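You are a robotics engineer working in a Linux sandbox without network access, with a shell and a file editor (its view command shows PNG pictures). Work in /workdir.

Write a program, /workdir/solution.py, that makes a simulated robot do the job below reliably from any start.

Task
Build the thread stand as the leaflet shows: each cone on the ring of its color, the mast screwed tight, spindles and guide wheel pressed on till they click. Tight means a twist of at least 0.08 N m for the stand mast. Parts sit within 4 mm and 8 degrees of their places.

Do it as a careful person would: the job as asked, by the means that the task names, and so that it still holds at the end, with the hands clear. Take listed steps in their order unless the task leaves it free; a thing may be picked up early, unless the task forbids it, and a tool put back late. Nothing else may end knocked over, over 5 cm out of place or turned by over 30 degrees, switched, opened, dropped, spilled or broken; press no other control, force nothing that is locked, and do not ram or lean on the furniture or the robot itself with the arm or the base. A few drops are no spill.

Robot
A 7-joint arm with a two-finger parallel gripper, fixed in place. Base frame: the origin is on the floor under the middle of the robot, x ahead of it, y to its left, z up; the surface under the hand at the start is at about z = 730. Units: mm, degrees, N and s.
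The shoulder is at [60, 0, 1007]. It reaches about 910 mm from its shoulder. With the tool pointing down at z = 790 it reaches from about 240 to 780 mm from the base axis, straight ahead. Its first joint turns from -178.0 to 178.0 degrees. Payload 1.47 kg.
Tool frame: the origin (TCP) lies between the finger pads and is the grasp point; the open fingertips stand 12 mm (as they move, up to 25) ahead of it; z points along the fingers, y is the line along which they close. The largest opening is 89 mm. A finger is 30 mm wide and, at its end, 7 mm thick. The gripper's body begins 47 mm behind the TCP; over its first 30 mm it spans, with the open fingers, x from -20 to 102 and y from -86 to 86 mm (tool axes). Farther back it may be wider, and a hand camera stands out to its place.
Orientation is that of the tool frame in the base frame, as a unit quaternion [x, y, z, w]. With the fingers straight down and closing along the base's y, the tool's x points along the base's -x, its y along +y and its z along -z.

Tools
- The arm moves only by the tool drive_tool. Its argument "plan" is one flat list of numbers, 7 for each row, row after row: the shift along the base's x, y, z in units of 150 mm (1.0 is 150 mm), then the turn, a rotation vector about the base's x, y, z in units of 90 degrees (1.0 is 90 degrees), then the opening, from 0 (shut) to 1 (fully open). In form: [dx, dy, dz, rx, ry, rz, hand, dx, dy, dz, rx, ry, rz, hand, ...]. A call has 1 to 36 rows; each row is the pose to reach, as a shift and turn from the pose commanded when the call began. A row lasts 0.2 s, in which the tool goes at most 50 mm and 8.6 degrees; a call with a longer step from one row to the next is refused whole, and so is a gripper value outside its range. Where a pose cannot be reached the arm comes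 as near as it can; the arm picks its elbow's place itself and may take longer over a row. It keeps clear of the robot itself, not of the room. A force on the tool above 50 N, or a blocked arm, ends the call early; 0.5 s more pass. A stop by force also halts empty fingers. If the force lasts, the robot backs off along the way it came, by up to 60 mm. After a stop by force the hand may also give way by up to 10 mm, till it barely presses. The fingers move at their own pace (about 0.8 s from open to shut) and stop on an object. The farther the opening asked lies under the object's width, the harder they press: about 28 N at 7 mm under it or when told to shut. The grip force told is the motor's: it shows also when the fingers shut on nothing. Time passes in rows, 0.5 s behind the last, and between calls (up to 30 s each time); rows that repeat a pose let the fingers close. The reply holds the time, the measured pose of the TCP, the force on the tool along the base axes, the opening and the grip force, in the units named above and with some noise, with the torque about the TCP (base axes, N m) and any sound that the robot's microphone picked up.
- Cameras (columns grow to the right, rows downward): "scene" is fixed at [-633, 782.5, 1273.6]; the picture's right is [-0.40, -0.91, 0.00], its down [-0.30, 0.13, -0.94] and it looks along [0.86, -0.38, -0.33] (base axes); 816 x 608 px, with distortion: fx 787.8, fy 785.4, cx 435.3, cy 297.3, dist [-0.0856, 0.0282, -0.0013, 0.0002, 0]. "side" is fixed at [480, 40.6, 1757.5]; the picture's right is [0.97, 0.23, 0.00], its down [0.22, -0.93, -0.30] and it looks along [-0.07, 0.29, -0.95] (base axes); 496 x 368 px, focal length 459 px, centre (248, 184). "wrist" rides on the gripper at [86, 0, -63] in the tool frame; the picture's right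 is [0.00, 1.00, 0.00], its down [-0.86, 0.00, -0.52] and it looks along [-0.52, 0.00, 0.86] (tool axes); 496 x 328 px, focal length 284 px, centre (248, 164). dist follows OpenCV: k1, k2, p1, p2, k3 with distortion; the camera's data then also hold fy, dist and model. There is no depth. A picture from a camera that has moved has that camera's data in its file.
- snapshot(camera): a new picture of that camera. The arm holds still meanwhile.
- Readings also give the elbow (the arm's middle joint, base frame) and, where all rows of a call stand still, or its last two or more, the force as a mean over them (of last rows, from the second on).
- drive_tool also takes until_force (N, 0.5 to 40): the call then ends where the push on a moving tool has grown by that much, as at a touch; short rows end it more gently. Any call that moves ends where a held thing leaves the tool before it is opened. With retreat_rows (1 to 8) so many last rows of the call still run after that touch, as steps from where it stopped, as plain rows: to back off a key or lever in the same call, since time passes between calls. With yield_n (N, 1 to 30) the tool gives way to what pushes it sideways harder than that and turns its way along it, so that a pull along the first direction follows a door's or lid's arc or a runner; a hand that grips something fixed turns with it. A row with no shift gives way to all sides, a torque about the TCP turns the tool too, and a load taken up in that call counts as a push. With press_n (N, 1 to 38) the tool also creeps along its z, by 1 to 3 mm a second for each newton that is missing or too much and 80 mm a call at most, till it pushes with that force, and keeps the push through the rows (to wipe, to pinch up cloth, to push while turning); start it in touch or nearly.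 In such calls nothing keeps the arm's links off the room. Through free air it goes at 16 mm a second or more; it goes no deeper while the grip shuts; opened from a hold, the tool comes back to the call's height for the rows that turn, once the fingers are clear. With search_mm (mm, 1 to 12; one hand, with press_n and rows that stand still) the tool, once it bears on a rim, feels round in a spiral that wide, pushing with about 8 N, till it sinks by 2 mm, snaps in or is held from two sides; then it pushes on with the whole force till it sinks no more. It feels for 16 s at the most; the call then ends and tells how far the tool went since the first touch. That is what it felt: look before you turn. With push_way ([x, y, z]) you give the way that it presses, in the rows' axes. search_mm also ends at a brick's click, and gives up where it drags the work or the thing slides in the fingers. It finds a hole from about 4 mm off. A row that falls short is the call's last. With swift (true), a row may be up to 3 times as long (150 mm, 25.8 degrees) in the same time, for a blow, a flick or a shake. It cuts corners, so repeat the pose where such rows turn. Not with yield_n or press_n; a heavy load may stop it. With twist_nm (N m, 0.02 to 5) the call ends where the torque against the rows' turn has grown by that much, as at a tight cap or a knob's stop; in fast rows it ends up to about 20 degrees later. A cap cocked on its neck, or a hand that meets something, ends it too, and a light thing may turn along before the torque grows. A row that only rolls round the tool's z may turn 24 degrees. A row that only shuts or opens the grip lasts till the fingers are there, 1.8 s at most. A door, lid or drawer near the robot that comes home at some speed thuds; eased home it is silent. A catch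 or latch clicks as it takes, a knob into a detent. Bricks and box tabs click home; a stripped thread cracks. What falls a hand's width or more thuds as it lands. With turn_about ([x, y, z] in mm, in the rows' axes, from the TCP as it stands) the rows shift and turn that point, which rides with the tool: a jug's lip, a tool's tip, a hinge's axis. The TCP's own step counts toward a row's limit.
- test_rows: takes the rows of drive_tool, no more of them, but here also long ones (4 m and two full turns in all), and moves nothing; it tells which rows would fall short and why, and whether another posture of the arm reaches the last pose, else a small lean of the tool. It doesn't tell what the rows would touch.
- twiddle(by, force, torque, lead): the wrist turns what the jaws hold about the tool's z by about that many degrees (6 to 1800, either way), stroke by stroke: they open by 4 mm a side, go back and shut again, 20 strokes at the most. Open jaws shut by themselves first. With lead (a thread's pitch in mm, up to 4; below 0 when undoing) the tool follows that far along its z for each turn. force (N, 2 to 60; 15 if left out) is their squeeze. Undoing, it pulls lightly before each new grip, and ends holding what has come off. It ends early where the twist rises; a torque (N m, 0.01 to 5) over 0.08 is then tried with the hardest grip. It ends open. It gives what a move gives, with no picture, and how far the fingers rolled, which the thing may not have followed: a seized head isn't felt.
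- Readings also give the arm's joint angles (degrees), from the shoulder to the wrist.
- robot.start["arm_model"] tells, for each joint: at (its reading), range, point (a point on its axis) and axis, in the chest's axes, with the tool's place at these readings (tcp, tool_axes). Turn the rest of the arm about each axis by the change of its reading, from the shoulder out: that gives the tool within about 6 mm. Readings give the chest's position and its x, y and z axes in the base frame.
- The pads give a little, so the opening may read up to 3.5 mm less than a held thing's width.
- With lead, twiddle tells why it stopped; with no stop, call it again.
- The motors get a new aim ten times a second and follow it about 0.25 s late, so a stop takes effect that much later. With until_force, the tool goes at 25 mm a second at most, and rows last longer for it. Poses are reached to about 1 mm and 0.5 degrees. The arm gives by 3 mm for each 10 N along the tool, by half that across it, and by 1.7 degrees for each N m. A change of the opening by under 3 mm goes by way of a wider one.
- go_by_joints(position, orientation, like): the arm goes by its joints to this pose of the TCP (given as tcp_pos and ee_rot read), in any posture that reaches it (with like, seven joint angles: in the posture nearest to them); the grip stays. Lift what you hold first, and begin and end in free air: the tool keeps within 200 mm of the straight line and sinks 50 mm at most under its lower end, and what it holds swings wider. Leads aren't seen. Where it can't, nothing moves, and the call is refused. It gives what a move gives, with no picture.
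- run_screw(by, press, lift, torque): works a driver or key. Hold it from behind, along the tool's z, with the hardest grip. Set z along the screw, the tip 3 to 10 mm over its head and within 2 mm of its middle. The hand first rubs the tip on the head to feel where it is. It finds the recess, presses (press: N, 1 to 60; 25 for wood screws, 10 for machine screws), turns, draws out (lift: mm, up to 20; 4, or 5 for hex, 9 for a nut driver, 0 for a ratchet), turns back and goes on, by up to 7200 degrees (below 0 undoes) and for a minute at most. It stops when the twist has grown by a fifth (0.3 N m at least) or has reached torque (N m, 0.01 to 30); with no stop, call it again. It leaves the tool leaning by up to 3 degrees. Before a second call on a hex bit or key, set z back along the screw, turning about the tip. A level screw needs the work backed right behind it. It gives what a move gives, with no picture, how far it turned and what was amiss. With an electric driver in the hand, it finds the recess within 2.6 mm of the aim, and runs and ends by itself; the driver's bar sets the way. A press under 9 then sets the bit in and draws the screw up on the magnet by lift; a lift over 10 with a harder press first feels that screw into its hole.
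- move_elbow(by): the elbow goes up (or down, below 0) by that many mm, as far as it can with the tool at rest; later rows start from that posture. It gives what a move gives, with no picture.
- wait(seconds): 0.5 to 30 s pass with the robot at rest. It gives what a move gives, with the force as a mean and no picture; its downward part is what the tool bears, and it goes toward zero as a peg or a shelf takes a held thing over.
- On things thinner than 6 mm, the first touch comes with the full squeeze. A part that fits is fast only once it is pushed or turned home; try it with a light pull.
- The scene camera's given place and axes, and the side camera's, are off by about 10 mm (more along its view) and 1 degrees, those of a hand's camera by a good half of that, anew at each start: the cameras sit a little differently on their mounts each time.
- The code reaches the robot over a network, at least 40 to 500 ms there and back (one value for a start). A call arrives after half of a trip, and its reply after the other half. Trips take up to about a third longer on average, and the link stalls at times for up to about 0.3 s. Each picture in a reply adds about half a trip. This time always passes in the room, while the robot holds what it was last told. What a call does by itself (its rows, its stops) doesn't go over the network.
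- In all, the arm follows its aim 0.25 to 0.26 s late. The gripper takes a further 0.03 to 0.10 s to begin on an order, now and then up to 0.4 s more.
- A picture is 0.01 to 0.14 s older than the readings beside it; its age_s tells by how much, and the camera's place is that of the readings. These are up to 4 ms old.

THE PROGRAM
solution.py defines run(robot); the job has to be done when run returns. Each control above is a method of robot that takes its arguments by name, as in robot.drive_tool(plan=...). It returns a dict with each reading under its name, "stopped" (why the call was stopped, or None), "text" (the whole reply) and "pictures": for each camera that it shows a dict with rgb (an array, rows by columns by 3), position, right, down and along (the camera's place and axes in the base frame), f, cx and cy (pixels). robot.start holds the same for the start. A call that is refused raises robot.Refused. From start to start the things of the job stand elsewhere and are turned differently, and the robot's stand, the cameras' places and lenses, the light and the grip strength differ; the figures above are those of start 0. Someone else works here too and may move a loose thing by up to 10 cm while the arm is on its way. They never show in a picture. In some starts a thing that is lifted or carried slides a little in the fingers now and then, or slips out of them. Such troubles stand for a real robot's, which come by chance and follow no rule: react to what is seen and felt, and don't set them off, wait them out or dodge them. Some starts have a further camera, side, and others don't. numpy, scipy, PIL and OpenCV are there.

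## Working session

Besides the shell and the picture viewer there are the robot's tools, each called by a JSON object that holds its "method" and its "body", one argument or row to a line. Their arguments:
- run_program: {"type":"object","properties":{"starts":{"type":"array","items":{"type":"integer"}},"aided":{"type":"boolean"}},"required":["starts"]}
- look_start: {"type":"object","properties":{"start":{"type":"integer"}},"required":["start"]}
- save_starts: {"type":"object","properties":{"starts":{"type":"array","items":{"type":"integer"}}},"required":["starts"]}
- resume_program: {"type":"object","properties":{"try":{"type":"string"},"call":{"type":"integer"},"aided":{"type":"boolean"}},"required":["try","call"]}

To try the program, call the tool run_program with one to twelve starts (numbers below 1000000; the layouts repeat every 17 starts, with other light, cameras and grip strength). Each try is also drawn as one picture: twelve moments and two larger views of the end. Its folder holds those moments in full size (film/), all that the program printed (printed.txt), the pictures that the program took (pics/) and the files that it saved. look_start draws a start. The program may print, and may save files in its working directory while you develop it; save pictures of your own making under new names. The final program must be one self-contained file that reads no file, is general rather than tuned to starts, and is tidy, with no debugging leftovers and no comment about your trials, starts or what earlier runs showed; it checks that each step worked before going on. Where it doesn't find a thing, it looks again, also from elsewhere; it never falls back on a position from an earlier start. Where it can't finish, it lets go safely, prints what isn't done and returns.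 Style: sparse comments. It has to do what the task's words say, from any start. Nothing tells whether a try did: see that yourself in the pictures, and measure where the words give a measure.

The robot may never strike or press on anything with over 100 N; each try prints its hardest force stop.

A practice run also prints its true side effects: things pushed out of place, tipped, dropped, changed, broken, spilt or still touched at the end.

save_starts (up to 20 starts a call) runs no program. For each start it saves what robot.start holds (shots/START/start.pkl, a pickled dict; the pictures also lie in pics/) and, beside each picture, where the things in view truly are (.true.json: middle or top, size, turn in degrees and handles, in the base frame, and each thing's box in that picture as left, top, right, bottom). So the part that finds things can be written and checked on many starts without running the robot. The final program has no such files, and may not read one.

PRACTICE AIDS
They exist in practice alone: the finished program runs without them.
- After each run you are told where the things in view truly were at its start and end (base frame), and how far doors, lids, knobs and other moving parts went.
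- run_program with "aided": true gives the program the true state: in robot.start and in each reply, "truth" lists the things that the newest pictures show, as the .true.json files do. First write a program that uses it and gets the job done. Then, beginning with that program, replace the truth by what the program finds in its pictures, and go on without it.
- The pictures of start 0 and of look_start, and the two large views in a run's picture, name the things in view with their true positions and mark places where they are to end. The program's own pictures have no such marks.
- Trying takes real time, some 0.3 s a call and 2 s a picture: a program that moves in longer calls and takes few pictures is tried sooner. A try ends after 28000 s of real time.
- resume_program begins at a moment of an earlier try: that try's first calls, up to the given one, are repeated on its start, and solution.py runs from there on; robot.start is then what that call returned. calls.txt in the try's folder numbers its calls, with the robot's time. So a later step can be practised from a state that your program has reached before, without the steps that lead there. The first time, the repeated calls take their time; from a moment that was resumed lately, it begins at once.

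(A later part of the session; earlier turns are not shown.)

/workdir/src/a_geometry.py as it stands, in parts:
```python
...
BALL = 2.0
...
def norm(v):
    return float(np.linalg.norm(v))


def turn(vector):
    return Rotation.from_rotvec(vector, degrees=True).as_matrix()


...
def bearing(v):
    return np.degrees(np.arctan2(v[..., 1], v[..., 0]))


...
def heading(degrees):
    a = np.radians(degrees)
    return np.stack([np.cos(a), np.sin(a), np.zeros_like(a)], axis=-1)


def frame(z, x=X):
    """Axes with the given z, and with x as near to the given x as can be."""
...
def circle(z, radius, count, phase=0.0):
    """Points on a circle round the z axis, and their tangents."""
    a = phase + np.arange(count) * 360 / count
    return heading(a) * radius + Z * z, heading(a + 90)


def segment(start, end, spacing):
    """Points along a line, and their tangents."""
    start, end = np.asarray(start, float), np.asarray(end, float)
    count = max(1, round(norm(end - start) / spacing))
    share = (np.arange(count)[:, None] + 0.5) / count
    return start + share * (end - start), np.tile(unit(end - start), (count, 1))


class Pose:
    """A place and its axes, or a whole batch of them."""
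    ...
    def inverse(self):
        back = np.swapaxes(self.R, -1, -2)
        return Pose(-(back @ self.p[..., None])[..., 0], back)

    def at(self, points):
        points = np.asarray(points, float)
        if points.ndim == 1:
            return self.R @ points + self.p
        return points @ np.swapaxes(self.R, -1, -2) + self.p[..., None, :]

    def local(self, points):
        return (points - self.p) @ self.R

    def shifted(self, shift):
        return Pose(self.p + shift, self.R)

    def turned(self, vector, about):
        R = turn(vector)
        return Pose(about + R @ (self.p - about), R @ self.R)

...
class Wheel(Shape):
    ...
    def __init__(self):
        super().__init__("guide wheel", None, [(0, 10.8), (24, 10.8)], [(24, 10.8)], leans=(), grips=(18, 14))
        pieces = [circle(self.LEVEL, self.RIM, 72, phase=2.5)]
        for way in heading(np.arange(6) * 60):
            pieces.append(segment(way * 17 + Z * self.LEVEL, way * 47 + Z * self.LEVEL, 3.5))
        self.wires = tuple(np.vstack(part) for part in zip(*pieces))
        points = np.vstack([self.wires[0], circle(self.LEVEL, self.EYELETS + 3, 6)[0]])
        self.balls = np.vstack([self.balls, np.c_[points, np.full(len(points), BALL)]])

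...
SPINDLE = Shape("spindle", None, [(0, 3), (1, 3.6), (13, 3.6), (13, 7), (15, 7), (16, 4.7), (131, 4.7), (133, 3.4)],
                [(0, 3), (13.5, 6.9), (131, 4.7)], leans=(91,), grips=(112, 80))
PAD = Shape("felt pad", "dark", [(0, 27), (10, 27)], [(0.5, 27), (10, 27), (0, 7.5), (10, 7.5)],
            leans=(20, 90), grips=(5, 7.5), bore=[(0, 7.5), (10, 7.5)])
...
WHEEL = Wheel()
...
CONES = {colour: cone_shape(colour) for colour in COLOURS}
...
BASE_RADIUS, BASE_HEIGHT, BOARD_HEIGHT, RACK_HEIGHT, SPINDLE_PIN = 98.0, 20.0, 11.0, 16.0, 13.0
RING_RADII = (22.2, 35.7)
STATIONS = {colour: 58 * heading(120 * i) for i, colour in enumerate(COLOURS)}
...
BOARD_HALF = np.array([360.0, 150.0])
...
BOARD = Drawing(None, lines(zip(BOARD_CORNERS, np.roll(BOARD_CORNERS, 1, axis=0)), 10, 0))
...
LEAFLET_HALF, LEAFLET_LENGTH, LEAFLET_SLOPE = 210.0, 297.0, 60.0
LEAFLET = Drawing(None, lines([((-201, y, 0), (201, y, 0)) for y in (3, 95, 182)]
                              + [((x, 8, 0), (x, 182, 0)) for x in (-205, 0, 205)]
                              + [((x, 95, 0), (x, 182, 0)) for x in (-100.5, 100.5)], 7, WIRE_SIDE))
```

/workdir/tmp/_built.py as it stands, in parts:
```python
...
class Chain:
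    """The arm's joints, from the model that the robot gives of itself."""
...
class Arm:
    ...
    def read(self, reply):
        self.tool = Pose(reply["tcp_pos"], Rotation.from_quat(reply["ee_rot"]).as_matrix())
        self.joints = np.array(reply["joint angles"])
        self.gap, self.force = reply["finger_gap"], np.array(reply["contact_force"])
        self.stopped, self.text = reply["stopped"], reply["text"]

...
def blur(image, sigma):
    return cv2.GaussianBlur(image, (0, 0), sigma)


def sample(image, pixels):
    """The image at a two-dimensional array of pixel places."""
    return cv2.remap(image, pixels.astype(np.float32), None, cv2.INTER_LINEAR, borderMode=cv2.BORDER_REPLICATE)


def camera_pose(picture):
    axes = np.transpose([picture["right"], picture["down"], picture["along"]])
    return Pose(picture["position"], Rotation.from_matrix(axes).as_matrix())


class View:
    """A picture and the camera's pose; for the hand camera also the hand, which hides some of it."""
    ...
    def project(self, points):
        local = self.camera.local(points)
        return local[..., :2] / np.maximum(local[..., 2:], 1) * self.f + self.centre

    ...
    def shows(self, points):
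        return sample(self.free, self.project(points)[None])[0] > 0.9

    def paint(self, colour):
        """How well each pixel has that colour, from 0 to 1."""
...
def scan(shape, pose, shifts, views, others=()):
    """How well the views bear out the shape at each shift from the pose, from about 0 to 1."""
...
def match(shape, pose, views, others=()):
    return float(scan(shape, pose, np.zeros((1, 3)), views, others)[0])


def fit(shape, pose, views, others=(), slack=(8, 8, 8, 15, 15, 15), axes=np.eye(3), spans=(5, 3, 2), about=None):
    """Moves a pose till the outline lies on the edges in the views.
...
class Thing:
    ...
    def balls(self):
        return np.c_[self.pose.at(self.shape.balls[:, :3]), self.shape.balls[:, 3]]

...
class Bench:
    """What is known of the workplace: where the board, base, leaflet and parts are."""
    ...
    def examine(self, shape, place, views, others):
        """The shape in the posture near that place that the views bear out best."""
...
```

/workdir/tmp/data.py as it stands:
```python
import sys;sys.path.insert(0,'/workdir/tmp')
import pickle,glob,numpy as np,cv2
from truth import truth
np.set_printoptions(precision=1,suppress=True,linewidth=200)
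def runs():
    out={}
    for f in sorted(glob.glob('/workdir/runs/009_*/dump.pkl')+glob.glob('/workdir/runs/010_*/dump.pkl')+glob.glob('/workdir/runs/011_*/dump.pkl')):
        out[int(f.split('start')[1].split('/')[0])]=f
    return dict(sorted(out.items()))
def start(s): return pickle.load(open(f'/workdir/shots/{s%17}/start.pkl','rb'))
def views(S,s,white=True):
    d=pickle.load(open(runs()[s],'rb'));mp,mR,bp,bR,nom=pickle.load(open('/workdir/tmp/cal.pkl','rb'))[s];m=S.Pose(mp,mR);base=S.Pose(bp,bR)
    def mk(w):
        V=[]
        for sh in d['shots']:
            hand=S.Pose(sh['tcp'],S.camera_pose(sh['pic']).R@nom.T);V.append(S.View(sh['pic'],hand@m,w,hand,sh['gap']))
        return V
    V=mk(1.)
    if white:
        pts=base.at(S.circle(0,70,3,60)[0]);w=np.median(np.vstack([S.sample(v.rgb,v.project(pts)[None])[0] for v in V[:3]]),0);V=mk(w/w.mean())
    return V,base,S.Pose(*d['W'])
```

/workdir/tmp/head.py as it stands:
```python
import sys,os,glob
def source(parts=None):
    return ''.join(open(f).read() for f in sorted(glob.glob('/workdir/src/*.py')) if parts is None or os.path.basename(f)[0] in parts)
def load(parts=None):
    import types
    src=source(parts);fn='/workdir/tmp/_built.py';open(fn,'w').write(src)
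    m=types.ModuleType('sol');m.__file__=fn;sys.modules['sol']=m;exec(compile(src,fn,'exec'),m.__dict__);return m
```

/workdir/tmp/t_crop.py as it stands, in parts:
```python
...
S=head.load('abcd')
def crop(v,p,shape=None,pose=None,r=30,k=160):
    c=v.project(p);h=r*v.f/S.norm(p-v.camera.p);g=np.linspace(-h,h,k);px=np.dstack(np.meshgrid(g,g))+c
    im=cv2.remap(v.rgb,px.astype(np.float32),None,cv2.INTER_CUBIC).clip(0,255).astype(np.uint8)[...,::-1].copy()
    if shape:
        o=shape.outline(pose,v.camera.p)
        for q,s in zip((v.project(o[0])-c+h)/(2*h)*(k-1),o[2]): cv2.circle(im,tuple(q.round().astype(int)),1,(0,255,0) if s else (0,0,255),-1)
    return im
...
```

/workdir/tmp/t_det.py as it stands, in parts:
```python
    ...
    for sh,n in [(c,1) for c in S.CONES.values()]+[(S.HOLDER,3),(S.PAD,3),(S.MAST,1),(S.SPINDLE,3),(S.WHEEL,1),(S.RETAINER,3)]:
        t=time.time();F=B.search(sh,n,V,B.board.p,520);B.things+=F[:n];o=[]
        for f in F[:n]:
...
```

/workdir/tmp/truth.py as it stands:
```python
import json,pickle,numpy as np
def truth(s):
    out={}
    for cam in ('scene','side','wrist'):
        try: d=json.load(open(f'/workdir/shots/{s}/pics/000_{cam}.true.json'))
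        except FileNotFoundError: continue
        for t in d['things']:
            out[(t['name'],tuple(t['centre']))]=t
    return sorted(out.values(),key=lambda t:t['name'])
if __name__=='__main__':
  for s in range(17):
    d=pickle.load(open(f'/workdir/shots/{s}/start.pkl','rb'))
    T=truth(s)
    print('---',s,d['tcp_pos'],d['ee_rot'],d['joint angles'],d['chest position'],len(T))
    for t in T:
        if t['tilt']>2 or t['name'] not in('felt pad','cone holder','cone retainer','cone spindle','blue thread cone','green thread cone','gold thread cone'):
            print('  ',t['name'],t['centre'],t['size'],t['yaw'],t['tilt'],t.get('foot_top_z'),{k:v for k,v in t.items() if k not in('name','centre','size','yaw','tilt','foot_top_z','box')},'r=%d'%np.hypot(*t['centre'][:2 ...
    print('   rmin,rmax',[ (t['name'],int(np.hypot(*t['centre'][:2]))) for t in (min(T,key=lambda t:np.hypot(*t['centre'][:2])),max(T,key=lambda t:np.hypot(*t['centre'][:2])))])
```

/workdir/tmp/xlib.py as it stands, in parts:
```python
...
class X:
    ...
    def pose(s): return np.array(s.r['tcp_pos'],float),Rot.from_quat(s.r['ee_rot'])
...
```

```bash
cd /workdir && cat > tmp/t_hand.py <<'E'
import sys;sys.path.insert(0,'/workdir/tmp')
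from data import *
import head,time
from t_crop import crop,S
np.set_printoptions(precision=2)
log,shots=pickle.load(open('runs/008_start1/dump.pkl','rb'));st=start(1)
ch=S.Chain(st);nom=ch.tool.R.T@S.camera_pose(st['pictures']['wrist']).R
mp,mR,bp,bR,_=pickle.load(open('tmp/cal.pkl','rb'))[1];m=S.Pose(mp,mR);base=S.Pose(bp,bR);base.p[2]=761
def view(i):
    _,pic,r,_=shots[i];hand=S.Pose(r['tcp_pos'],S.camera_pose(pic).R@nom.T);return S.View(pic,hand@m,1.,hand,r['finger_gap'])
print(base.p,m.p)
ims=[]
for sh,g,later,z0 in [(S.SPINDLE,1,[],744),(S.SPINDLE,3,[],744),(S.SPINDLE,5,[],744),(S.PAD,7,[8,9],741),(S.PAD,12,[13,14],741),(S.HOLDER,17,[18,19],741),(S.HOLDER,22,[23,24],741),(S.CONES['gold'],27,[28,29],741),(S.CONES['blue'],32,[33,34],741),(S.RETAINER,37,[38,39],741),(S.MAST,42,[43,44],741),(S.WHEEL,51,[52,53,54],741)]:
    v=view(g);h=view(g-1);B=S.Bench(base)
    th=B.examine(sh,np.r_[v.hand.p[:2],z0+sh.height/2],[h],[])
    held=v.hand.inverse()@th.pose;print(sh.name,'hover %.2f'%th.score,'tilt %.1f'%th.pose.tilt,held.p,'gap',v.gap)
    held.p[1]=0
    for i in [g]+later:
        v=view(i);p0=v.hand@held
        p=S.fit(sh,p0,[v],slack=(3,.5,3,1,6,20),axes=v.hand.R,about=v.hand.at([0,0,20.]))
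        l=v.hand.inverse()@p
        print('   ',i,'score %.2f -> %.2f'%(S.match(sh,p0,[v]),S.match(sh,p,[v])),l.p-held.p,l.axis*57,'base %.2f'%S.match(S.BASE,base,[v]),S.fit(S.BASE,base,[v],slack=(3,3,.01,.01,.01,2)).p[:2]-base.p[:2])
        if i==([g]+later)[min(1,len(later))]: ims.append(crop(v,p.at(sh.middle*(1.5 if sh.height>100 else 1)),sh,p,r=min(sh.size*1.5,70) if sh is not S.WHEEL else 70,k=330))
cv2.imwrite('tmp/m.jpg',np.vstack([np.hstack(ims[i:i+4]) for i in range(0,12,4)]))
E
python3 tmp/t_hand.py
```

```text
[525.26 -50.06 761.  ] [ 82.33  -4.01 -62.34]
spindle hover 0.74 tilt 0.0 [  0.12   0.14 123.4 ] gap 9.7
    1 score 0.62 -> 0.63 [-0.65  0.07 -0.73] [  0.45  -0.13 -57.  ] base 0.58 [0.72 0.94]
spindle hover 0.71 tilt 0.0 [ -0.26   0.42 121.8 ] gap 9.6
    3 score 0.59 -> 0.60 [-1.49  0.06 -0.9 ] [  0.82  -0.04 -56.99] base 0.50 [0.33 0.93]
spindle hover 0.70 tilt 0.0 [ -0.76  -0.13 123.2 ] gap 9.8
    5 score 0.59 -> 0.59 [ 0.3  -0.16 -0.33] [ -0.3    0.09 -57.  ] base 0.36 [ 0.42 -0.25]
felt pad hover 0.64 tilt 0.0 [-0.16  1.46 22.5 ] gap 53.5
    7 score 0.61 -> 0.63 [ 0.63 -0.11 -0.48] [  0.28   0.54 -57.  ] base 0.22 [-0.23  0.39]
    8 score 0.51 -> 0.56 [ 0.62 -0.08 -0.44] [ -1.47   0.57 -56.98] base 0.73 [-0.03  0.24]
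    9 score 0.41 -> 0.45 [ 0.45 -0.12 -0.12] [ -1.19   0.54 -56.98] base 0.55 [-0.13  0.35]
felt pad hover 0.63 tilt 0.0 [ 0.29 -0.27 23.1 ] gap 54.2
    12 score 0.62 -> 0.63 [ 0.39 -0.08 -0.56] [ -0.19   0.19 -57.  ] base 0.00 [0. 0.]
    13 score 0.60 -> 0.62 [ 0.17 -0.12 -0.38] [  0.02   0.22 -57.  ] base 0.45 [-0.14  0.25]
    14 score 0.42 -> 0.42 [ 0.1  -0.05 -0.22] [  0.29   0.23 -57.  ] base 0.33 [-0.04  0.9 ]
cone holder hover 0.77 tilt 0.0 [ 0.12  0.54 49.1 ] gap 25.7
    17 score 0.68 -> 0.68 [ 0.69 -0.06 -0.38] [ -0.45   0.02 -57.  ] base 0.00 [0. 0.]
    18 score 0.67 -> 0.68 [ 0.81 -0.1  -0.61] [ -0.33   0.08 -57.  ] base 0.53 [-0.09  0.21]
    19 score 0.40 -> 0.44 [ 0.92 -0.15 -0.13] [ -1.1    0.08 -56.99] base 0.41 [-0.16  0.08]
cone holder hover 0.80 tilt 0.0 [ 0.03 -0.09 49.1 ] gap 25.6
    22 score 0.66 -> 0.67 [ 0.38 -0.06 -0.37] [ -0.3    0.08 -57.  ] base 0.18 [0.09 0.67]
    23 score 0.69 -> 0.69 [ 0.37 -0.03 -0.25] [ -0.43   0.04 -57.  ] base 0.43 [0.16 0.42]
    24 score 0.41 -> 0.41 [ 0.42 -0.01  0.02] [ -0.77  -0.13 -56.99] base 0.32 [0.   0.53]
gold cone hover 0.69 tilt 0.0 [ 0.33  0.17 77.5 ] gap 43.6
    27 score 0.45 -> 0.55 [-1.79  0.4   0.1 ] [  0.28  -0.21 -57.  ] base 0.00 [0. 0.]
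    28 score 0.45 -> 0.62 [-1.62  0.13 -0.11] [  0.37  -0.06 -57.  ] base 0.53 [0.02 0.22]
    29 score 0.38 -> 0.50 [-2.09  0.13  0.16] [  0.51   0.   -57.  ] base 0.39 [-0.04  0.25]
blue cone hover 0.69 tilt 0.0 [-0.39  0.16 78.2 ] gap 43.4
    32 score 0.57 -> 0.60 [-0.6   0.14  0.05] [  0.61  -0.19 -57.  ] base 0.00 [0. 0.]
    33 score 0.63 -> 0.65 [-0.83  0.21  0.12] [  0.63  -0.24 -57.  ] base 0.26 [0.08 0.34]
    34 score 0.47 -> 0.49 [-1.04 -0.07  0.21] [  0.83  -0.02 -56.99] base 0.19 [0.22 1.18]
retainer hover 0.63 tilt 0.0 [ 0.01 -0.47 27.7 ] gap 26.8
    37 score 0.46 -> 0.47 [-0.2  -0.09 -0.31] [  0.52  -0.06 -57.  ] base 0.00 [0. 0.]
    38 score 0.52 -> 0.53 [ 0.08 -0.04 -0.43] [  0.25  -0.05 -57.  ] base 0.46 [-0.01  0.14]
    39 score 0.31 -> 0.33 [ 0.55 -0.08 -1.11] [  1.28  -0.05 -56.99] base 0.43 [-0.15 -0.  ]
mast hover 0.57 tilt 0.0 [  0.73  -0.31 177.9 ] gap 24.7
    42 score 0.48 -> 0.52 [ 0.17 -0.38 -0.12] [ -0.42   0.16 -57.  ] base 0.11 [ 0.06 -0.4 ]
    43 score 0.45 -> 0.54 [-0.45 -0.02 -0.57] [ -0.19   0.04 -57.  ] base 0.44 [ 0.06 -0.04]
    44 score 0.45 -> 0.54 [-0.12 -0.46 -0.05] [ -0.53   0.2  -57.  ] base 0.43 [ 0.11 -0.11]
guide wheel hover 0.61 tilt 0.0 [ 1.    0.52 32.2 ] gap 21.7
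    51 score 0.51 -> 0.45 [ 0.58 -0.01 -1.12] [  0.55   0.26 -57.  ] base 0.00 [0. 0.]
    52 score 0.45 -> 0.46 [ 0.13 -0.11 -0.44] [  1.52   0.02 -56.98] base 0.15 [0.2  0.41]
    53 score 0.44 -> 0.41 [-0.02  0.12 -0.02] [ -0.16  -0.44 -57.  ] base 0.40 [0.17 0.22]
    54 score 0.41 -> 0.41 [-0.41  0.09 -0.24] [  0.32   0.1  -57.  ] base 0.39 [-0.    0.13]
```

View /workdir/tmp/m.jpg

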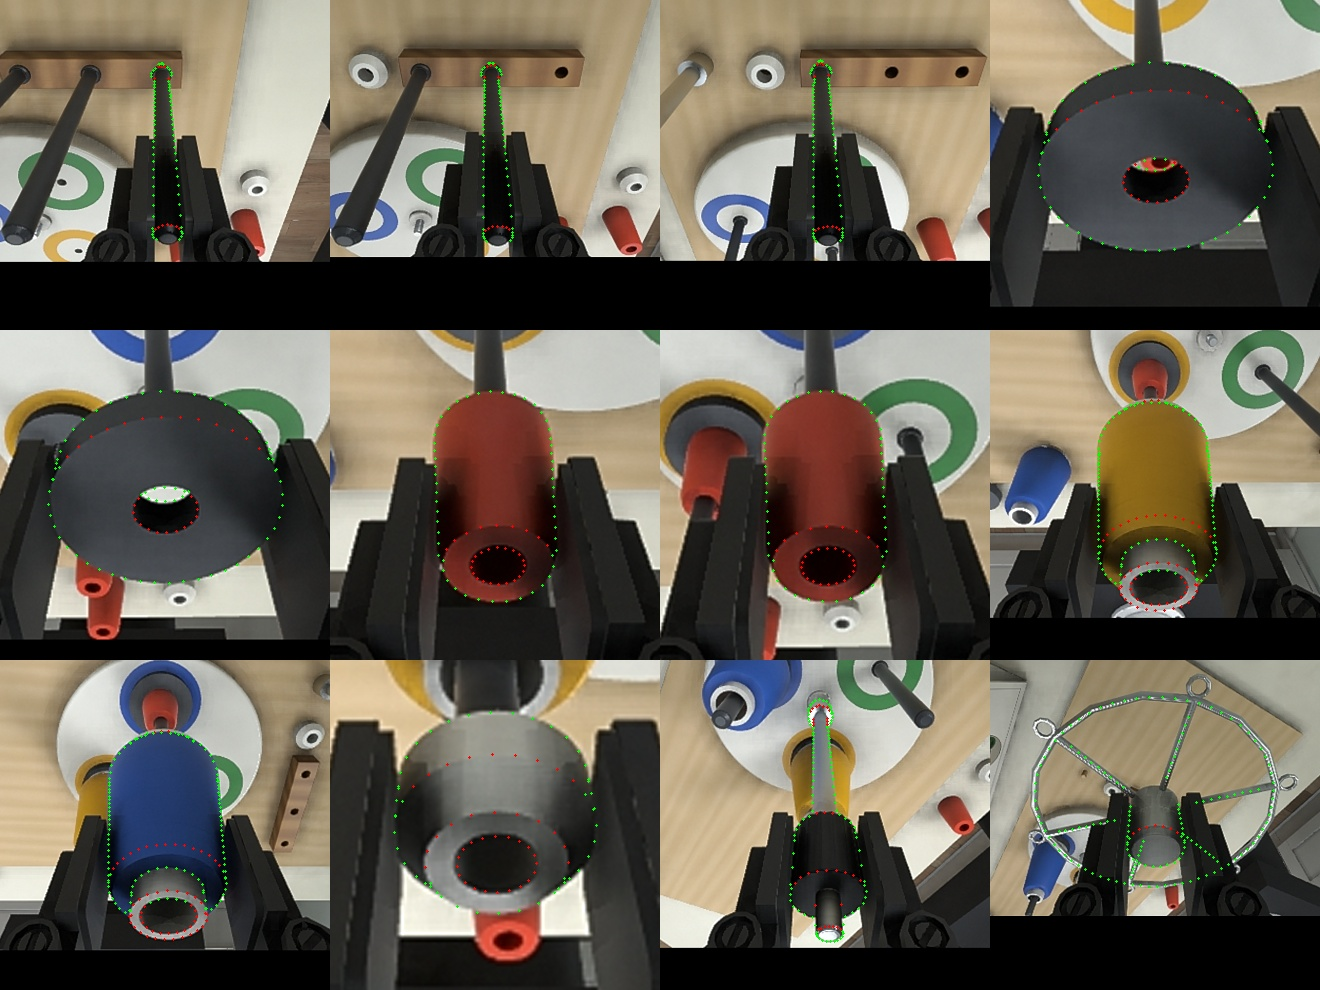

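```bash
cd /workdir && cat > src/d_bench.py <<'E'


class Thing:
    """A part, with the views that its pose rests on, and its place on the base once it is seated."""

    def __init__(self, shape, pose, score=1.0, views=()):
        self.shape, self.pose, self.score, self.views = shape, pose, score, list(views)
        self.home, self.lost = None, False

    @property
    def middle(self):
        return self.pose.at(self.shape.middle)

    @property
    def points(self):
        return self.pose.at(self.shape.balls[:, :3])

    def distance(self, points):
        return self.shape.distance(self.pose.local(points))

    def overlaps(self, other):
        return (norm(self.middle - other.middle) < self.shape.size + other.shape.size
                and min(self.distance(other.points).min(), other.distance(self.points).min()) < -3)


def grid(reach, step):
    line = np.arange(-reach, reach + 0.1, step)
    return np.array([[x, y, 0] for y in line for x in line])


def best_views(point, views, count):
    showing = [view for view in views if view.shows(point + grid(12, 12)).mean() > 0.5]
    return sorted(showing, key=lambda view: norm(view.camera.p - point))[:count]


def resting(shape, R, place, floor):
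    """The pose with those axes that has its middle over the place and touches the floor."""
    heights, radii = shape.outer.T
    sag = ((heights - shape.height / 2) * R[2, 2] - radii * np.hypot(R[2, 0], R[2, 1])).min()
    return Pose(np.r_[place[:2], floor - sag] - R @ shape.middle, R)


def leaning(lean, yaw):
    return turn(Z * yaw) @ turn(Y * lean)


def reversed_end_for_end(shape, pose):
    return pose @ Pose(Z * shape.height, turn(Y * 180))


class Bench:
    """What is known of the workplace: where the board, base, rack, leaflet and parts are."""

    def __init__(self, base):
        self.base, self.things, self.rack = base, [], None
        self.board = base @ Pose([-20, 0, -BASE_HEIGHT], turn(Z * -90))
        self.leaflet = self.board @ Pose([0, 165, -6], turn(X * LEAFLET_SLOPE))

    def locate_fixtures(self, views):
        self.board = self._locate(BOARD, self.board, views, grid(120, 5), (0, -3, 3))
        shifts = np.array([[x, y, 0] for x in range(-120, 121, 5) for y in range(-30, 91, 3)])
        self.leaflet = self._locate(LEAFLET, self.leaflet, views, shifts, range(-10, 11, 2))

    def _locate(self, drawing, guess, views, shifts, yaws):
        shifts, found = shifts @ self.board.R.T, []
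        for yaw in yaws:
            pose = guess.turned(Z * yaw, guess.p)
            scores = scan(drawing, pose, shifts, views)
            found.append((scores.max(), pose.shifted(shifts[scores.argmax()])))
        return fit(drawing, max(found, key=lambda pair: pair[0])[1], views, slack=(9, 9, 0.01, 0.01, 0.01, 3))

    def locate_rack(self):
        feet = np.array([thing.pose.p for thing in self.loose(SPINDLE) if thing.pose.tilt < 9])
        if self.rack is None and len(feet) == 3:
            self.rack = Pose(feet.mean(axis=0), frame(Z, feet[1] - feet[0]))

    def move_base(self, base):
        self.base = base
        for thing in self.seated():
            thing.pose = base @ thing.home

    def others(self, *but):
        return [thing for thing in self.things if not thing.lost and thing not in but]

    def loose(self, shape=None):
        return [thing for thing in self.others() if thing.home is None and shape in (None, thing.shape)]

    def seated(self):
        return [thing for thing in self.things if thing.home is not None]

    def floor(self, points, margin=0.0):
        """The height of the table, board, rack or base under each point."""
        top = self.board.p[2]
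        on_board = (np.abs(self.board.local(points)[..., :2]) < BOARD_HALF + margin).all(axis=-1)
        height = np.where(on_board, top, top - BOARD_HEIGHT)
        if self.rack is not None:
            inside = np.abs(self.rack.local(points)[..., :2]) < RACK_HALF + 2 * margin
            height = np.where(inside.all(axis=-1), top + RACK_HEIGHT, height)
        radius = np.linalg.norm((points - self.base.p)[..., :2], axis=-1)
        return np.where(radius < BASE_RADIUS + 2 * margin, self.base.p[2], height)

    def standing_height(self, shape, points):
        """The height of an upright part's foot; a spindle only stands with its pin in the rack or the base."""
        if shape is SPINDLE:
            return np.maximum(self.floor(points), self.board.p[2] + RACK_HEIGHT) - SPINDLE_PIN
        return self.floor(points)

    def on_table(self, points):
        place, card = self.board.local(points), self.leaflet.local(points)
        behind_leaflet = (np.abs(card[..., 0]) < LEAFLET_HALF) & (card[..., 2] < 0)
        return (np.abs(place[..., :2] - [0, 60]) < [560, 330]).all(axis=-1) & ~behind_leaflet

    def hints(self, shape, views, centre, reach, axis):
        """Places for the middle of the shape that are worth a closer look, with their scores."""
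        step, tile = 3, 24
        count = int(np.ceil(2 * reach / step / tile))
        line = (np.arange(count * tile) - count * tile / 2) * step
        places = np.dstack([*np.meshgrid(line, line), np.zeros((len(line), len(line)))]) + centre
        places[..., 2] = self.standing_height(shape, places) if axis[2] > 0.5 else self.floor(places)
        places[..., 2] += shape.height / 2 if axis[2] > 0.5 else shape.radius
        if shape.colour:
            pixels = [view.project(places) for view in views]
            free = [sample(view.free, at) for view, at in zip(views, pixels)]
            total = sum(sample(view.paint(shape.colour), at) * shown for view, at, shown in zip(views, pixels, free))
            scores = blur(total / (sum(free) + 0.3), shape.radius / step / 2)
        else:
            scores = np.zeros(places.shape[:2], np.float32)
            for i, j in itertools.product(range(0, len(line), tile), repeat=2):
                block = places[i:i + tile, j:j + tile].reshape(-1, 3)
                middle, R = block.mean(axis=0), frame(axis)
                if self.on_table(block).any():
                    near = sorted(views, key=lambda view: norm(view.camera.p - middle))[:5]
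                    tried = Pose(middle - R @ shape.middle, R)
                    scores[i:i + tile, j:j + tile] = scan(shape, tried, block - middle, near).reshape(tile, tile)
        scores *= self.on_table(places) & (np.linalg.norm((places - self.base.p)[..., :2], axis=-1) > 14)
        peaks = (scores == cv2.dilate(scores, np.ones((9, 9)))) & (scores > 0.15)
        return list(zip(scores[peaks], places[peaks]))

    def examine(self, shape, place, views, others):
        """The shape in the posture near that place that the views bear out best."""
        views = best_views(place, views, 4)
        others = [other for other in others if norm(other.middle - place) < 200]
        shifts = grid(max(9, min(shape.size * 0.4, 21)) // 3 * 3, 3)
        postures = [(0, yaw) for yaw in (range(0, 60, 10) if shape is WHEEL else [0])]
        for lean in shape.leans:
            step = 360 if lean == 180 else 45 if lean < 45 else 6 if shape.size > 60 else 20
            postures += [(lean, yaw) for yaw in range(0, 360, step)]
        floors = np.unique(self.floor(place + circle(0, min(shape.size, 25), 8)[0]))
        trials = []
        for lean, yaw in postures:
            for floor in [self.standing_height(shape, place)] if shape is SPINDLE and lean == 0 else floors:
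                pose = resting(shape, leaning(lean, yaw), place, floor)
                scores = scan(shape, pose, shifts, views, others)
                trials.append((scores.max() + 0.08 * (lean == 0), pose.shifted(shifts[scores.argmax()])))
        trials.sort(key=lambda pair: -pair[0])
        found = [self.refine(shape, pose, views, others) for _, pose in trials[:3]]
        best = max(found, key=lambda thing: thing.score)
        if shape not in (PAD, WHEEL):
            found.append(self.refine(shape, reversed_end_for_end(shape, best.pose), views, others))
        return max(found, key=lambda thing: thing.score + 0.02 * (thing.pose.tilt < 1))

    def refine(self, shape, pose, views, others):
        """The thing that the views show near that pose, laid flat on the floor where it nearly is."""
        pose = fit(shape, pose, views, others, slack=(8, 8, 4, 15, 15, 15))
        if shape is PAD and pose.tilt > 100:
            pose = reversed_end_for_end(shape, pose)
        points, middle = pose.at(shape.balls[:, :3]), pose.at(shape.middle)
        standing = shape is SPINDLE and pose.tilt < 9
        afloat = (points[:, 2] - BALL - self.floor(points)).min() + SPINDLE_PIN * standing
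        score = match(shape, pose, views, others) - np.clip(0.04 * (abs(afloat) - 1.5), 0, 0.15)
        for lean in [0] + [lean for lean in shape.leans if lean > 80]:
            if abs(pose.tilt - lean) < 9:
                axis = leaning(lean, bearing(pose.axis))[:, 2]
                floor = self.standing_height(shape, middle) if standing else self.floor(middle)
                flat = resting(shape, frame(axis, pose.R[:, 0]), middle, floor)
                flat = fit(shape, flat, views, others, slack=(8, 8, 0.01, 0.01, 0.01, 15), spans=(3, 2))
                if (flat_score := match(shape, flat, views, others)) > score - 0.03:
                    return Thing(shape, flat, flat_score, views)
        return Thing(shape, pose, score, views)

    def search(self, shape, wanted, views, centre, reach, fallen=False):
        """Things of that shape that aren't known yet, the clearest first."""
        axes = [Z]
        if fallen and not shape.colour and shape.leans:
            axes += list(heading(np.arange(0, 180, 6 if shape.size > 60 else 45)))
        known, found = self.others(), []
        hints = [hint for axis in axes for hint in self.hints(shape, views, centre, reach, axis)]
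        places = [place for _, place in sorted(hints, key=lambda pair: -pair[0])
                  if all(other.distance(place) > 2 for other in known)]
        for place in places:
            if len(found) < 2 * wanted + 4 and all(thing.distance(place) > 2 or thing.score < 0.5 for thing in found):
                found.append(self.examine(shape, place, views, known))
        kept = []
        for thing in sorted(found, key=lambda thing: -thing.score):
            if not any(thing.overlaps(other) for other in known + kept):
                kept.append(thing)
        return kept
E
python3 - <<'E'
s=open('/workdir/src/a_geometry.py').read()
s=s.replace('RING_RADII = (22.2, 35.7)','RING_RADII, RACK_HALF = (22.2, 35.7), np.array([62.0, 11.5])')
s=s.replace('leans=(), grips=(18, 14))','leans=(), grips=(19, 14))')
open('/workdir/src/a_geometry.py','w').write(s)
E
sed -i 's/F=B.search(sh,n,V,B.board.p,520);B.things+=F\[:n\];o=\[\]/F=B.search(sh,n,V,B.board.p,520);B.things+=F[:n];B.locate_rack();o=[]/' tmp/t_det.py
(python3 tmp/t_det.py 0 1 2 3 4 5 6 7 > tmp/o1.txt 2>&1 &) ; python3 tmp/t_det.py 8 9 10 11 12 13 14 > tmp/o2.txt 2>&1; sleep 25; cat tmp/o1.txt tmp/o2.txt
```

```text
--- 0 [ -0.  -20.9  -0. ] [ -1.3 165.2  -6. ] 0.58 1.8s
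blue c: 0.78 | 0.17  1s; gold c: 0.77 e1.4 | 0.16  1s; green : 0.76 e1.3 | 0.23  1s; cone h: 0.86, 0.86, 0.85 | -  1s; felt p: 0.77, 0.75, 0.64 | 0.14  2s; mast: 0.62 | 0.38  6s; spindl: 0.75, 0.68, 0.68 | 0.40  9s; guide : 0.55 [288.4  15.1  -0. ] t0 | 0.15  3s; retain: 0.74, 0.71, 0.61 | 0.28  4s; 
--- 1 [  0.4 -20.3  -0. ] [ 25.6 179.3  -6. ] 0.64 1.8s
blue c: 0.80 | 0.18  1s; gold c: 0.77 | 0.26  1s; green : 0.76 | 0.27  1s; cone h: 0.88, 0.87, 0.85 | -  1s; felt p: 0.76 t15/15, 0.76, 0.74 | 0.22  1s; mast: 0.62 | 0.41  6s; spindl: 0.77, 0.71, 0.70 | 0.44  7s; guide : 0.59 [323.   60.2  -0. ] t0 | 0.17  3s; retain: 0.74, 0.73, 0.63 | 0.43  3s; 
--- 2 [  0.1 -19.5  -0. ] [ 48.7 169.6  -6. ] 0.53 1.5s
blue c: 0.71 | 0.15  1s; gold c: 0.76 | 0.18  1s; green : 0.76 | 0.22  1s; cone h: 0.87, 0.86, 0.79 | -  1s; felt p: 0.76, 0.75 t15/15, 0.63 t16/16 | 0.17  1s; mast: 0.60 | 0.39  5s; spindl: 0.74, 0.68, 0.67 | 0.48  5s; guide : 0.42 [ 419.4 -100.6  -11. ] t0 | 0.16  2s; retain: 0.76, 0.60, 0.53 t40/38 | 0.32  4s; 
--- 3 [ -0.4 -20.5  -0. ] [  9.9 165.   -6. ] 0.65 1.6s
blue c: 0.53 t97/98 | 0.16  1s; gold c: 0.81 | 0.17  1s; green : 0.78 | 0.29  1s; cone h: 0.89, 0.86, 0.83 | -  1s; felt p: 0.75, 0.70, 0.70 t16/16 | 0.26  2s; mast: 0.62 | 0.39  5s; spindl: 0.75, 0.73, 0.70 | 0.55  5s; guide : 0.58 [312.9 112.8  -0. ] t0 | 0.16  2s; retain: 0.75, 0.73, 0.71 | 0.39  4s; 
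--- 4 [ -0.7 -20.4  -0. ] [ 48.4 176.8  -6. ] 0.57 1.8s
blue c: 0.77 | 0.18  1s; gold c: 0.77 | 0.20  1s; green : 0.75 | 0.18  1s; cone h: 0.88, 0.85, 0.70 t94/95 | -  1s; felt p: 0.76, 0.71, 0.69 | 0.23  1s; mast: 0.59 | 0.40  4s; spindl: 0.74, 0.70, 0.68 | 0.39  8s; guide : 0.57 [249.9  63.8  -0. ] t0 | 0.19  3s; retain: 0.77, 0.69, 0.57 | 0.28  4s; 
--- 5 [ -0.3 -20.2  -0. ] [ 49.5 190.4  -6. ] 0.65 1.7s
blue c: 0.61 t97/98 | 0.18  1s; gold c: 0.76 | 0.23  1s; green : 0.73 | 0.19  1s; cone h: 0.89, 0.86, 0.70 t95/95 | -  1s; felt p: 0.73 t24/24, 0.71 e1.4 t16/17, 0.67 t15/16 | 0.31  1s; mast: 0.60 | 0.37  4s; spindl: 0.73, 0.70, 0.69 | 0.44  5s; guide : 0.43 [365.9  32.9  -2.3] t13 | 0.11  2s; retain: 0.73, 0.65 t39/39, 0.64 t179/180 | 0.26  3s; 
--- 6 [ -0.  -20.7  -0. ] [ -2.  188.7  -6. ] 0.63 1.9s
blue c: 0.64 t97/98 | 0.17  1s; gold c: 0.78 t13/14 | 0.22  1s; green : 0.77 | 0.19  1s; cone h: 0.89, 0.85, 0.79 | -  1s; felt p: 0.77, 0.76, 0.75 | 0.32  2s; mast: 0.61 | 0.37  5s; spindl: 0.75, 0.71, 0.69 | 0.36  7s; guide : 0.51 [324.4  72.3  -0. ] t0 | 0.17  3s; retain: 0.75, 0.70, 0.64 | 0.33  4s; 
--- 7 [  0.2 -20.1  -0. ] [-24.2 176.2  -6. ] 0.61 1.7s
blue c: 0.76 | 0.18  1s; gold c: 0.80 | 0.27  1s; green : 0.59 t97/98 | 0.26  1s; cone h: 0.88, 0.86, 0.85 | -  1s; felt p: 0.77, 0.75 t13/14, 0.74 | 0.18  1s; mast: 0.61 | 0.39  4s; spindl: 0.73, 0.71, 0.69 | 0.69  7s; guide : 0.59 [265.4  34.6  -0. ] t0 | 0.19  3s; retain: 0.75, 0.66, 0.63 | 0.30  4s; 
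--- 8 [  0.7 -20.8  -0. ] [ 55.1 149.5  -6. ] 0.60 1.9s
blue c: 0.78 | 0.21  2s; gold c: 0.79 | 0.24  2s; green : 0.52 t97/98 | 0.18  2s; cone h: 0.87, 0.85 e1.2, 0.76 e1.3 t95/95 | -  1s; felt p: 0.77, 0.74, 0.72 t23/24 | 0.23  1s; mast: 0.63 | 0.35  5s; spindl: 0.74, 0.72, 0.70 e1.4 | 0.39  6s; guide : 0.56 [351.    7.2  -0. ] t0 | 0.06  2s; retain: 0.76, 0.61, 0.50 t44/44 | 0.28  4s; 
--- 9 [ -0.1 -21.2  -0. ] [-34.9 172.2  -6. ] 0.57 1.8s
blue c: 0.77 | 0.17  1s; gold c: 0.68 e2.7 t14/15 | 0.25  1s; green : 0.72 | 0.17  1s; cone h: 0.85, 0.84, 0.82 | -  1s; felt p: 0.75, 0.73, 0.68 | 0.19  1s; mast: 0.55 | 0.39  5s; spindl: 0.73, 0.69, 0.68 | 0.44  7s; guide : 0.52 [245.3  55.   -0. ] t0 | 0.17  2s; retain: 0.75, 0.73, 0.50 e675.0 t89/0 BAD | 0.40  4s; 
--- 10 [  0.  -20.2  -0. ] [  9.5 175.9  -6. ] 0.62 1.5s
blue c: 0.77 | 0.19  1s; gold c: 0.79 t13/13 | 0.22  1s; green : 0.77 | 0.25  1s; cone h: 0.86, 0.85, 0.83 | -  1s; felt p: 0.77, 0.76, 0.74 t15/15 | 0.20  1s; mast: 0.62 | 0.40  4s; spindl: 0.74, 0.70, 0.68 | 0.68  7s; guide : 0.58 [271.9   4.5  -0. ] t0 | 0.16  2s; retain: 0.77, 0.72, 0.61 | 0.29  3s; 
--- 11 [  0.8 -19.9  -0. ] [ 16.  169.5  -6. ] 0.60 1.5s
blue c: 0.73 | 0.17  1s; gold c: 0.75 | 0.25  1s; green : 0.74 | 0.24  1s; cone h: 0.84, 0.80, 0.77 t95/95 | -  1s; felt p: 0.79 e1.3, 0.77, 0.65 e1.4 | 0.17  2s; mast: 0.60 e1.3 | 0.43  5s; spindl: 0.77, 0.71, 0.69 | 0.69  7s; guide : 0.56 [290.2  38.   -0. ] t0 | 0.16  2s; retain: 0.76, 0.61, 0.51 t41/39 | 0.33  3s; 
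--- 12 [  0.2 -21.1  -0. ] [ 43.1 183.8  -6. ] 0.59 1.7s
blue c: 0.74 | 0.18  1s; gold c: 0.75 | 0.18  1s; green : 0.70 | 0.14  1s; cone h: 0.86, 0.85, 0.72 e1.4 t88/95 BAD | -  1s; felt p: 0.76, 0.67, 0.46 e2.0 t14/0 BAD | 0.18  1s; mast: 0.59 e1.2 | 0.42  5s; spindl: 0.74, 0.69, 0.68 | 0.48  8s; guide : 0.52 [288.4  15.6  -0. ] t0 | 0.17  3s; retain: 0.68, 0.58, 0.51 t36/38 | 0.41  5s; 
--- 13 [  0.3 -21.   -0. ] [-51.8 155.8  -6. ] 0.59 2.0s
blue c: 0.62 t97/98 | 0.21  1s; gold c: 0.79 | 0.18  1s; green : 0.75 | 0.13  1s; cone h: 0.86, 0.83, 0.80 | -  1s; felt p: 0.78, 0.77, 0.67 e1.3 | 0.19  1s; mast: 0.63 | 0.46  6s; spindl: 0.78, 0.73, 0.71 | 0.56  6s; guide : 0.59 [326.5  69.5  -0. ] t0 | 0.17  2s; retain: 0.63, 0.63, 0.62 | 0.44  4s; 
--- 14 [ -0.6 -20.4  -0. ] [-32.5 193.   -6. ] 0.61 1.9s
blue c: 0.73 | 0.17  1s; gold c: 0.74 t13/14 | 0.27  1s; green : 0.73 | 0.21  1s; cone h: 0.87, 0.84, 0.78 | -  1s; felt p: 0.75, 0.72, 0.71 e1.6 t16/17 | 0.24  1s; mast: 0.59 | 0.38  4s; spindl: 0.72, 0.69, 0.65 | 0.65  5s; guide : 0.53 [308.3  84.6  -0. ] t0 | 0.16  2s; retain: 0.66, 0.53 e1.9 t40/39, 0.51 t35/33 | 0.27  3s; 
```

```bash
cd /workdir && cat > tmp/t_false.py <<'E'
import sys;sys.path.insert(0,'/workdir/tmp')
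from data import *
from t_crop import crop,S
rows=[]
for s,sh,k in [(7,S.SPINDLE,3),(14,S.SPINDLE,3),(9,S.RETAINER,2),(9,S.RETAINER,3),(12,S.HOLDER,2),(12,S.PAD,2)]:
    V,b,W=views(S,s);b.p[2]=761;B=S.Bench(b);B.locate_fixtures(V)
    for x,n in [(c,1) for c in S.CONES.values()]+[(S.HOLDER,3),(S.PAD,3),(S.MAST,1),(S.SPINDLE,3),(S.WHEEL,1),(S.RETAINER,3)]:
        if x in (S.MAST,S.SPINDLE,S.WHEEL) and sh is not x and sh is not S.SPINDLE: continue
        F=B.search(x,n,V,B.board.p,520);B.things+=F[:n];B.locate_rack()
        if x is sh: break
    th=F[k];p=th.middle;vs=S.best_views(p,V,3);r=sh.size*1.6
    print(s,sh.name,W.local(p),th.pose.tilt,th.score,len(th.views))
    if sh is S.SPINDLE:
        for f in F[:5]:
            pts=f.pose.at(S.segment(S.Z*20,S.Z*125,5)[0]);print('  dark',[round(float(S.sample(v.paint('dark'),v.project(pts)[None]).mean()),2) for v in f.views])
    ims=sum([[crop(v,p,r=r,k=200),crop(v,p,sh,th.pose,r=r,k=200)] for v in vs],[]);ims+=[ims[0]*0]*(6-len(ims));rows.append(np.hstack(ims))
cv2.imwrite('tmp/m.jpg',np.vstack(rows))
E
python3 tmp/t_false.py
```

```text
7 spindle [ 150.5 -113.1   69.5] 7.757603656196604e-05 0.688208407614126 4
  dark [1.0, 0.99, 0.94, 1.0]
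  dark [1.0, 0.96, 1.0, 1.0]
  dark [0.96, 1.0, 1.0, 1.0]
  dark [0.96, 1.0, 1.0, 1.0]
  dark [0.01, 0.0]
14 spindle [ 149.4 -113.3   69.5] 0.00019174585256390088 0.6530764173064575 4
  dark [1.0, 1.0, 0.97, 1.0]
  dark [1.0, 1.0, 1.0, 1.0]
  dark [0.93, 1.0, 1.0, 1.0]
  dark [0.93, 1.0, 1.0, 1.0]
  dark [0.02]
9 retainer [-343.7  177.5    2.3] 89.99999999999999 0.5004169278798117 3
9 retainer [ 366.5 -100.1    2.4] 49.05873565775975 0.40333363056157795 4
12 cone holder [-242.   169.1    2.4] 88.42261135341082 0.7219925956982476 3
12 felt pad [-278.5  221.1   -8. ] 14.341184081004066 0.46494466960491443 3
```

View /workdir/tmp/m.jpg

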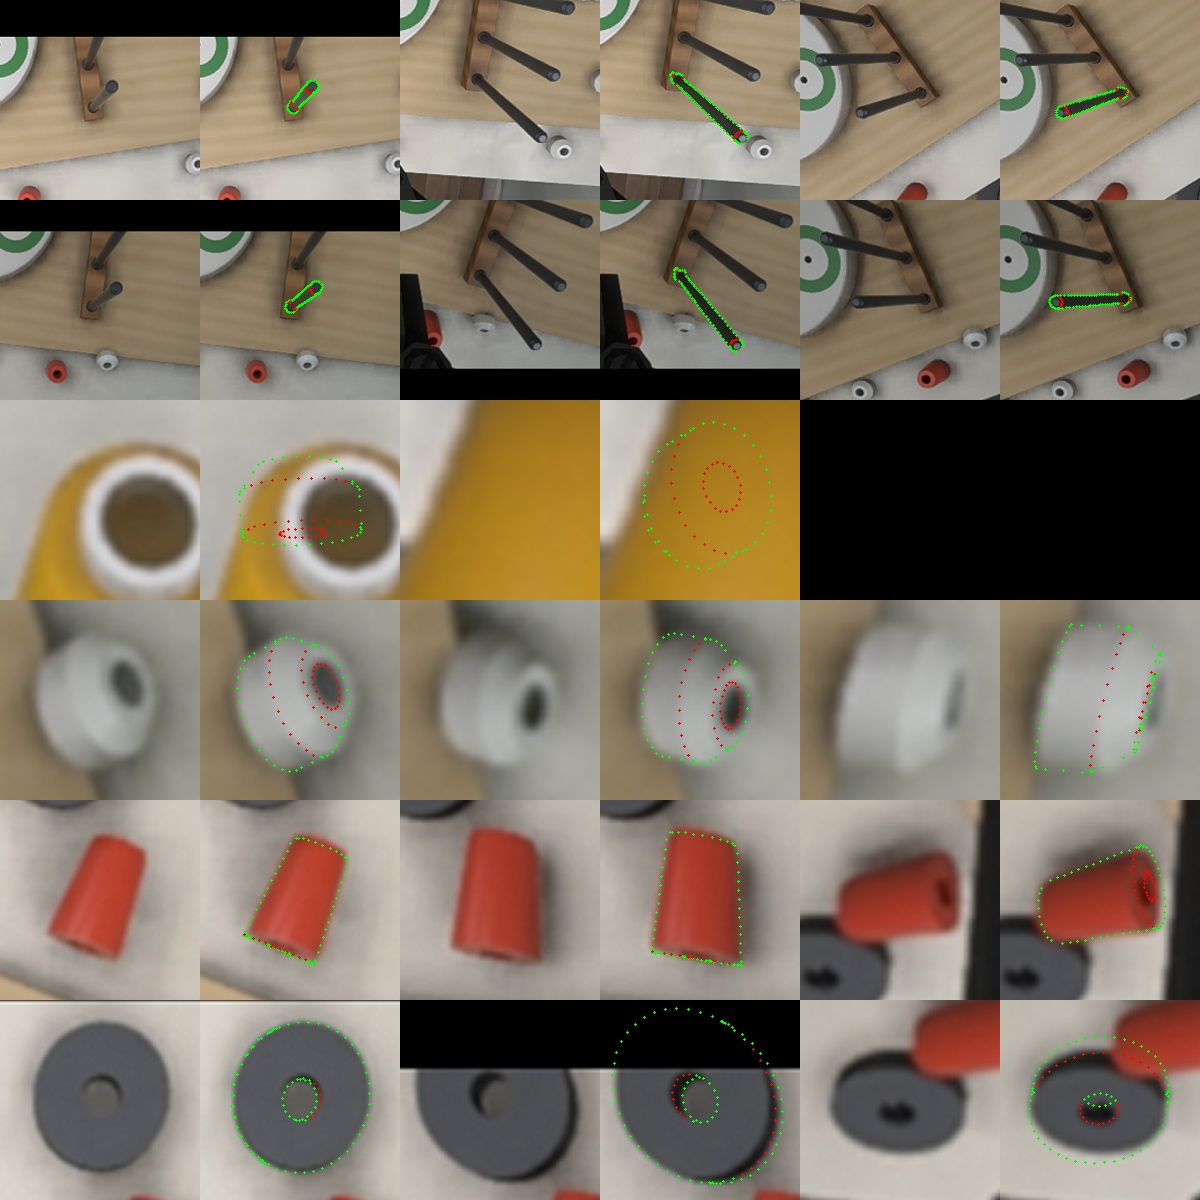

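```bash
cd /workdir && cat > tmp/t_dbg.py <<'E'
import sys;sys.path.insert(0,'/workdir/tmp')
from data import *
from t_crop import crop,S
s=12
V,b,W=views(S,s);b.p[2]=761;B=S.Bench(b);B.locate_fixtures(V)
t=[t for t in truth(s) if t['name']=='felt pad' and np.hypot(*t['centre'][:2])>800][0];p=np.array(t['centre']);print(t)
vs=S.best_views(p,V,4);pose=S.Pose(p-[0,0,5])
print([ (V.index(v),round(S.match(S.PAD,pose,[v]),2),v.project(p)) for v in vs])
for sp in ((5,),(5,3),(5,3,2)):
    f=S.fit(S.PAD,pose,vs,slack=(8,8,4,15,15,15),spans=sp);print(f.p-pose.p,f.tilt,S.match(S.PAD,f,vs))
print([(round(float(a),2),(q-p).round()) for a,q in B.hints(S.PAD,V,B.board.p,520,S.Z) if S.norm(q-p)<60])
th=B.examine(S.PAD,p,V,[]);print(th.score,th.pose.tilt)
cv2.imwrite('tmp/m.jpg',np.hstack([np.vstack([v.rgb[...,::-1],np.dstack([v.paint('dark')*255]*3)]) for v in vs]))
E
python3 tmp/t_dbg.py
```

```text
{'name': 'felt pad', 'centre': [402.0, 725.0, 735.0], 'size': [54.0, 54.0, 10.0], 'yaw': 43.0, 'tilt': 0, 'foot_top_z': [730.0, 740.0], 'box': [413, 230, 443, 255]}
[(4, 0.59, array([274.8,  31.5])), (5, 0.53, array([108.7,   8. ])), (2, 0.61, array([191.3, 284.3]))]
[-0.  -0.3 -0.1] 3.892577442457857 0.6156192687941192
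[ 0.  -0.4 -0. ] 3.8510695470277856 0.6190467671472131
[ 0.  -0.4  0.1] 3.0528499264799294 0.6202580101821715
[(0.79, array([ 2., -2., -0.]))]
0.6533088643282838 4.2233758266529475e-05[ WARN:0@3.010] global loadsave.cpp:1063 imwrite_ Unsupported depth image for selected encoder is fallbacked to CV_8U.
```

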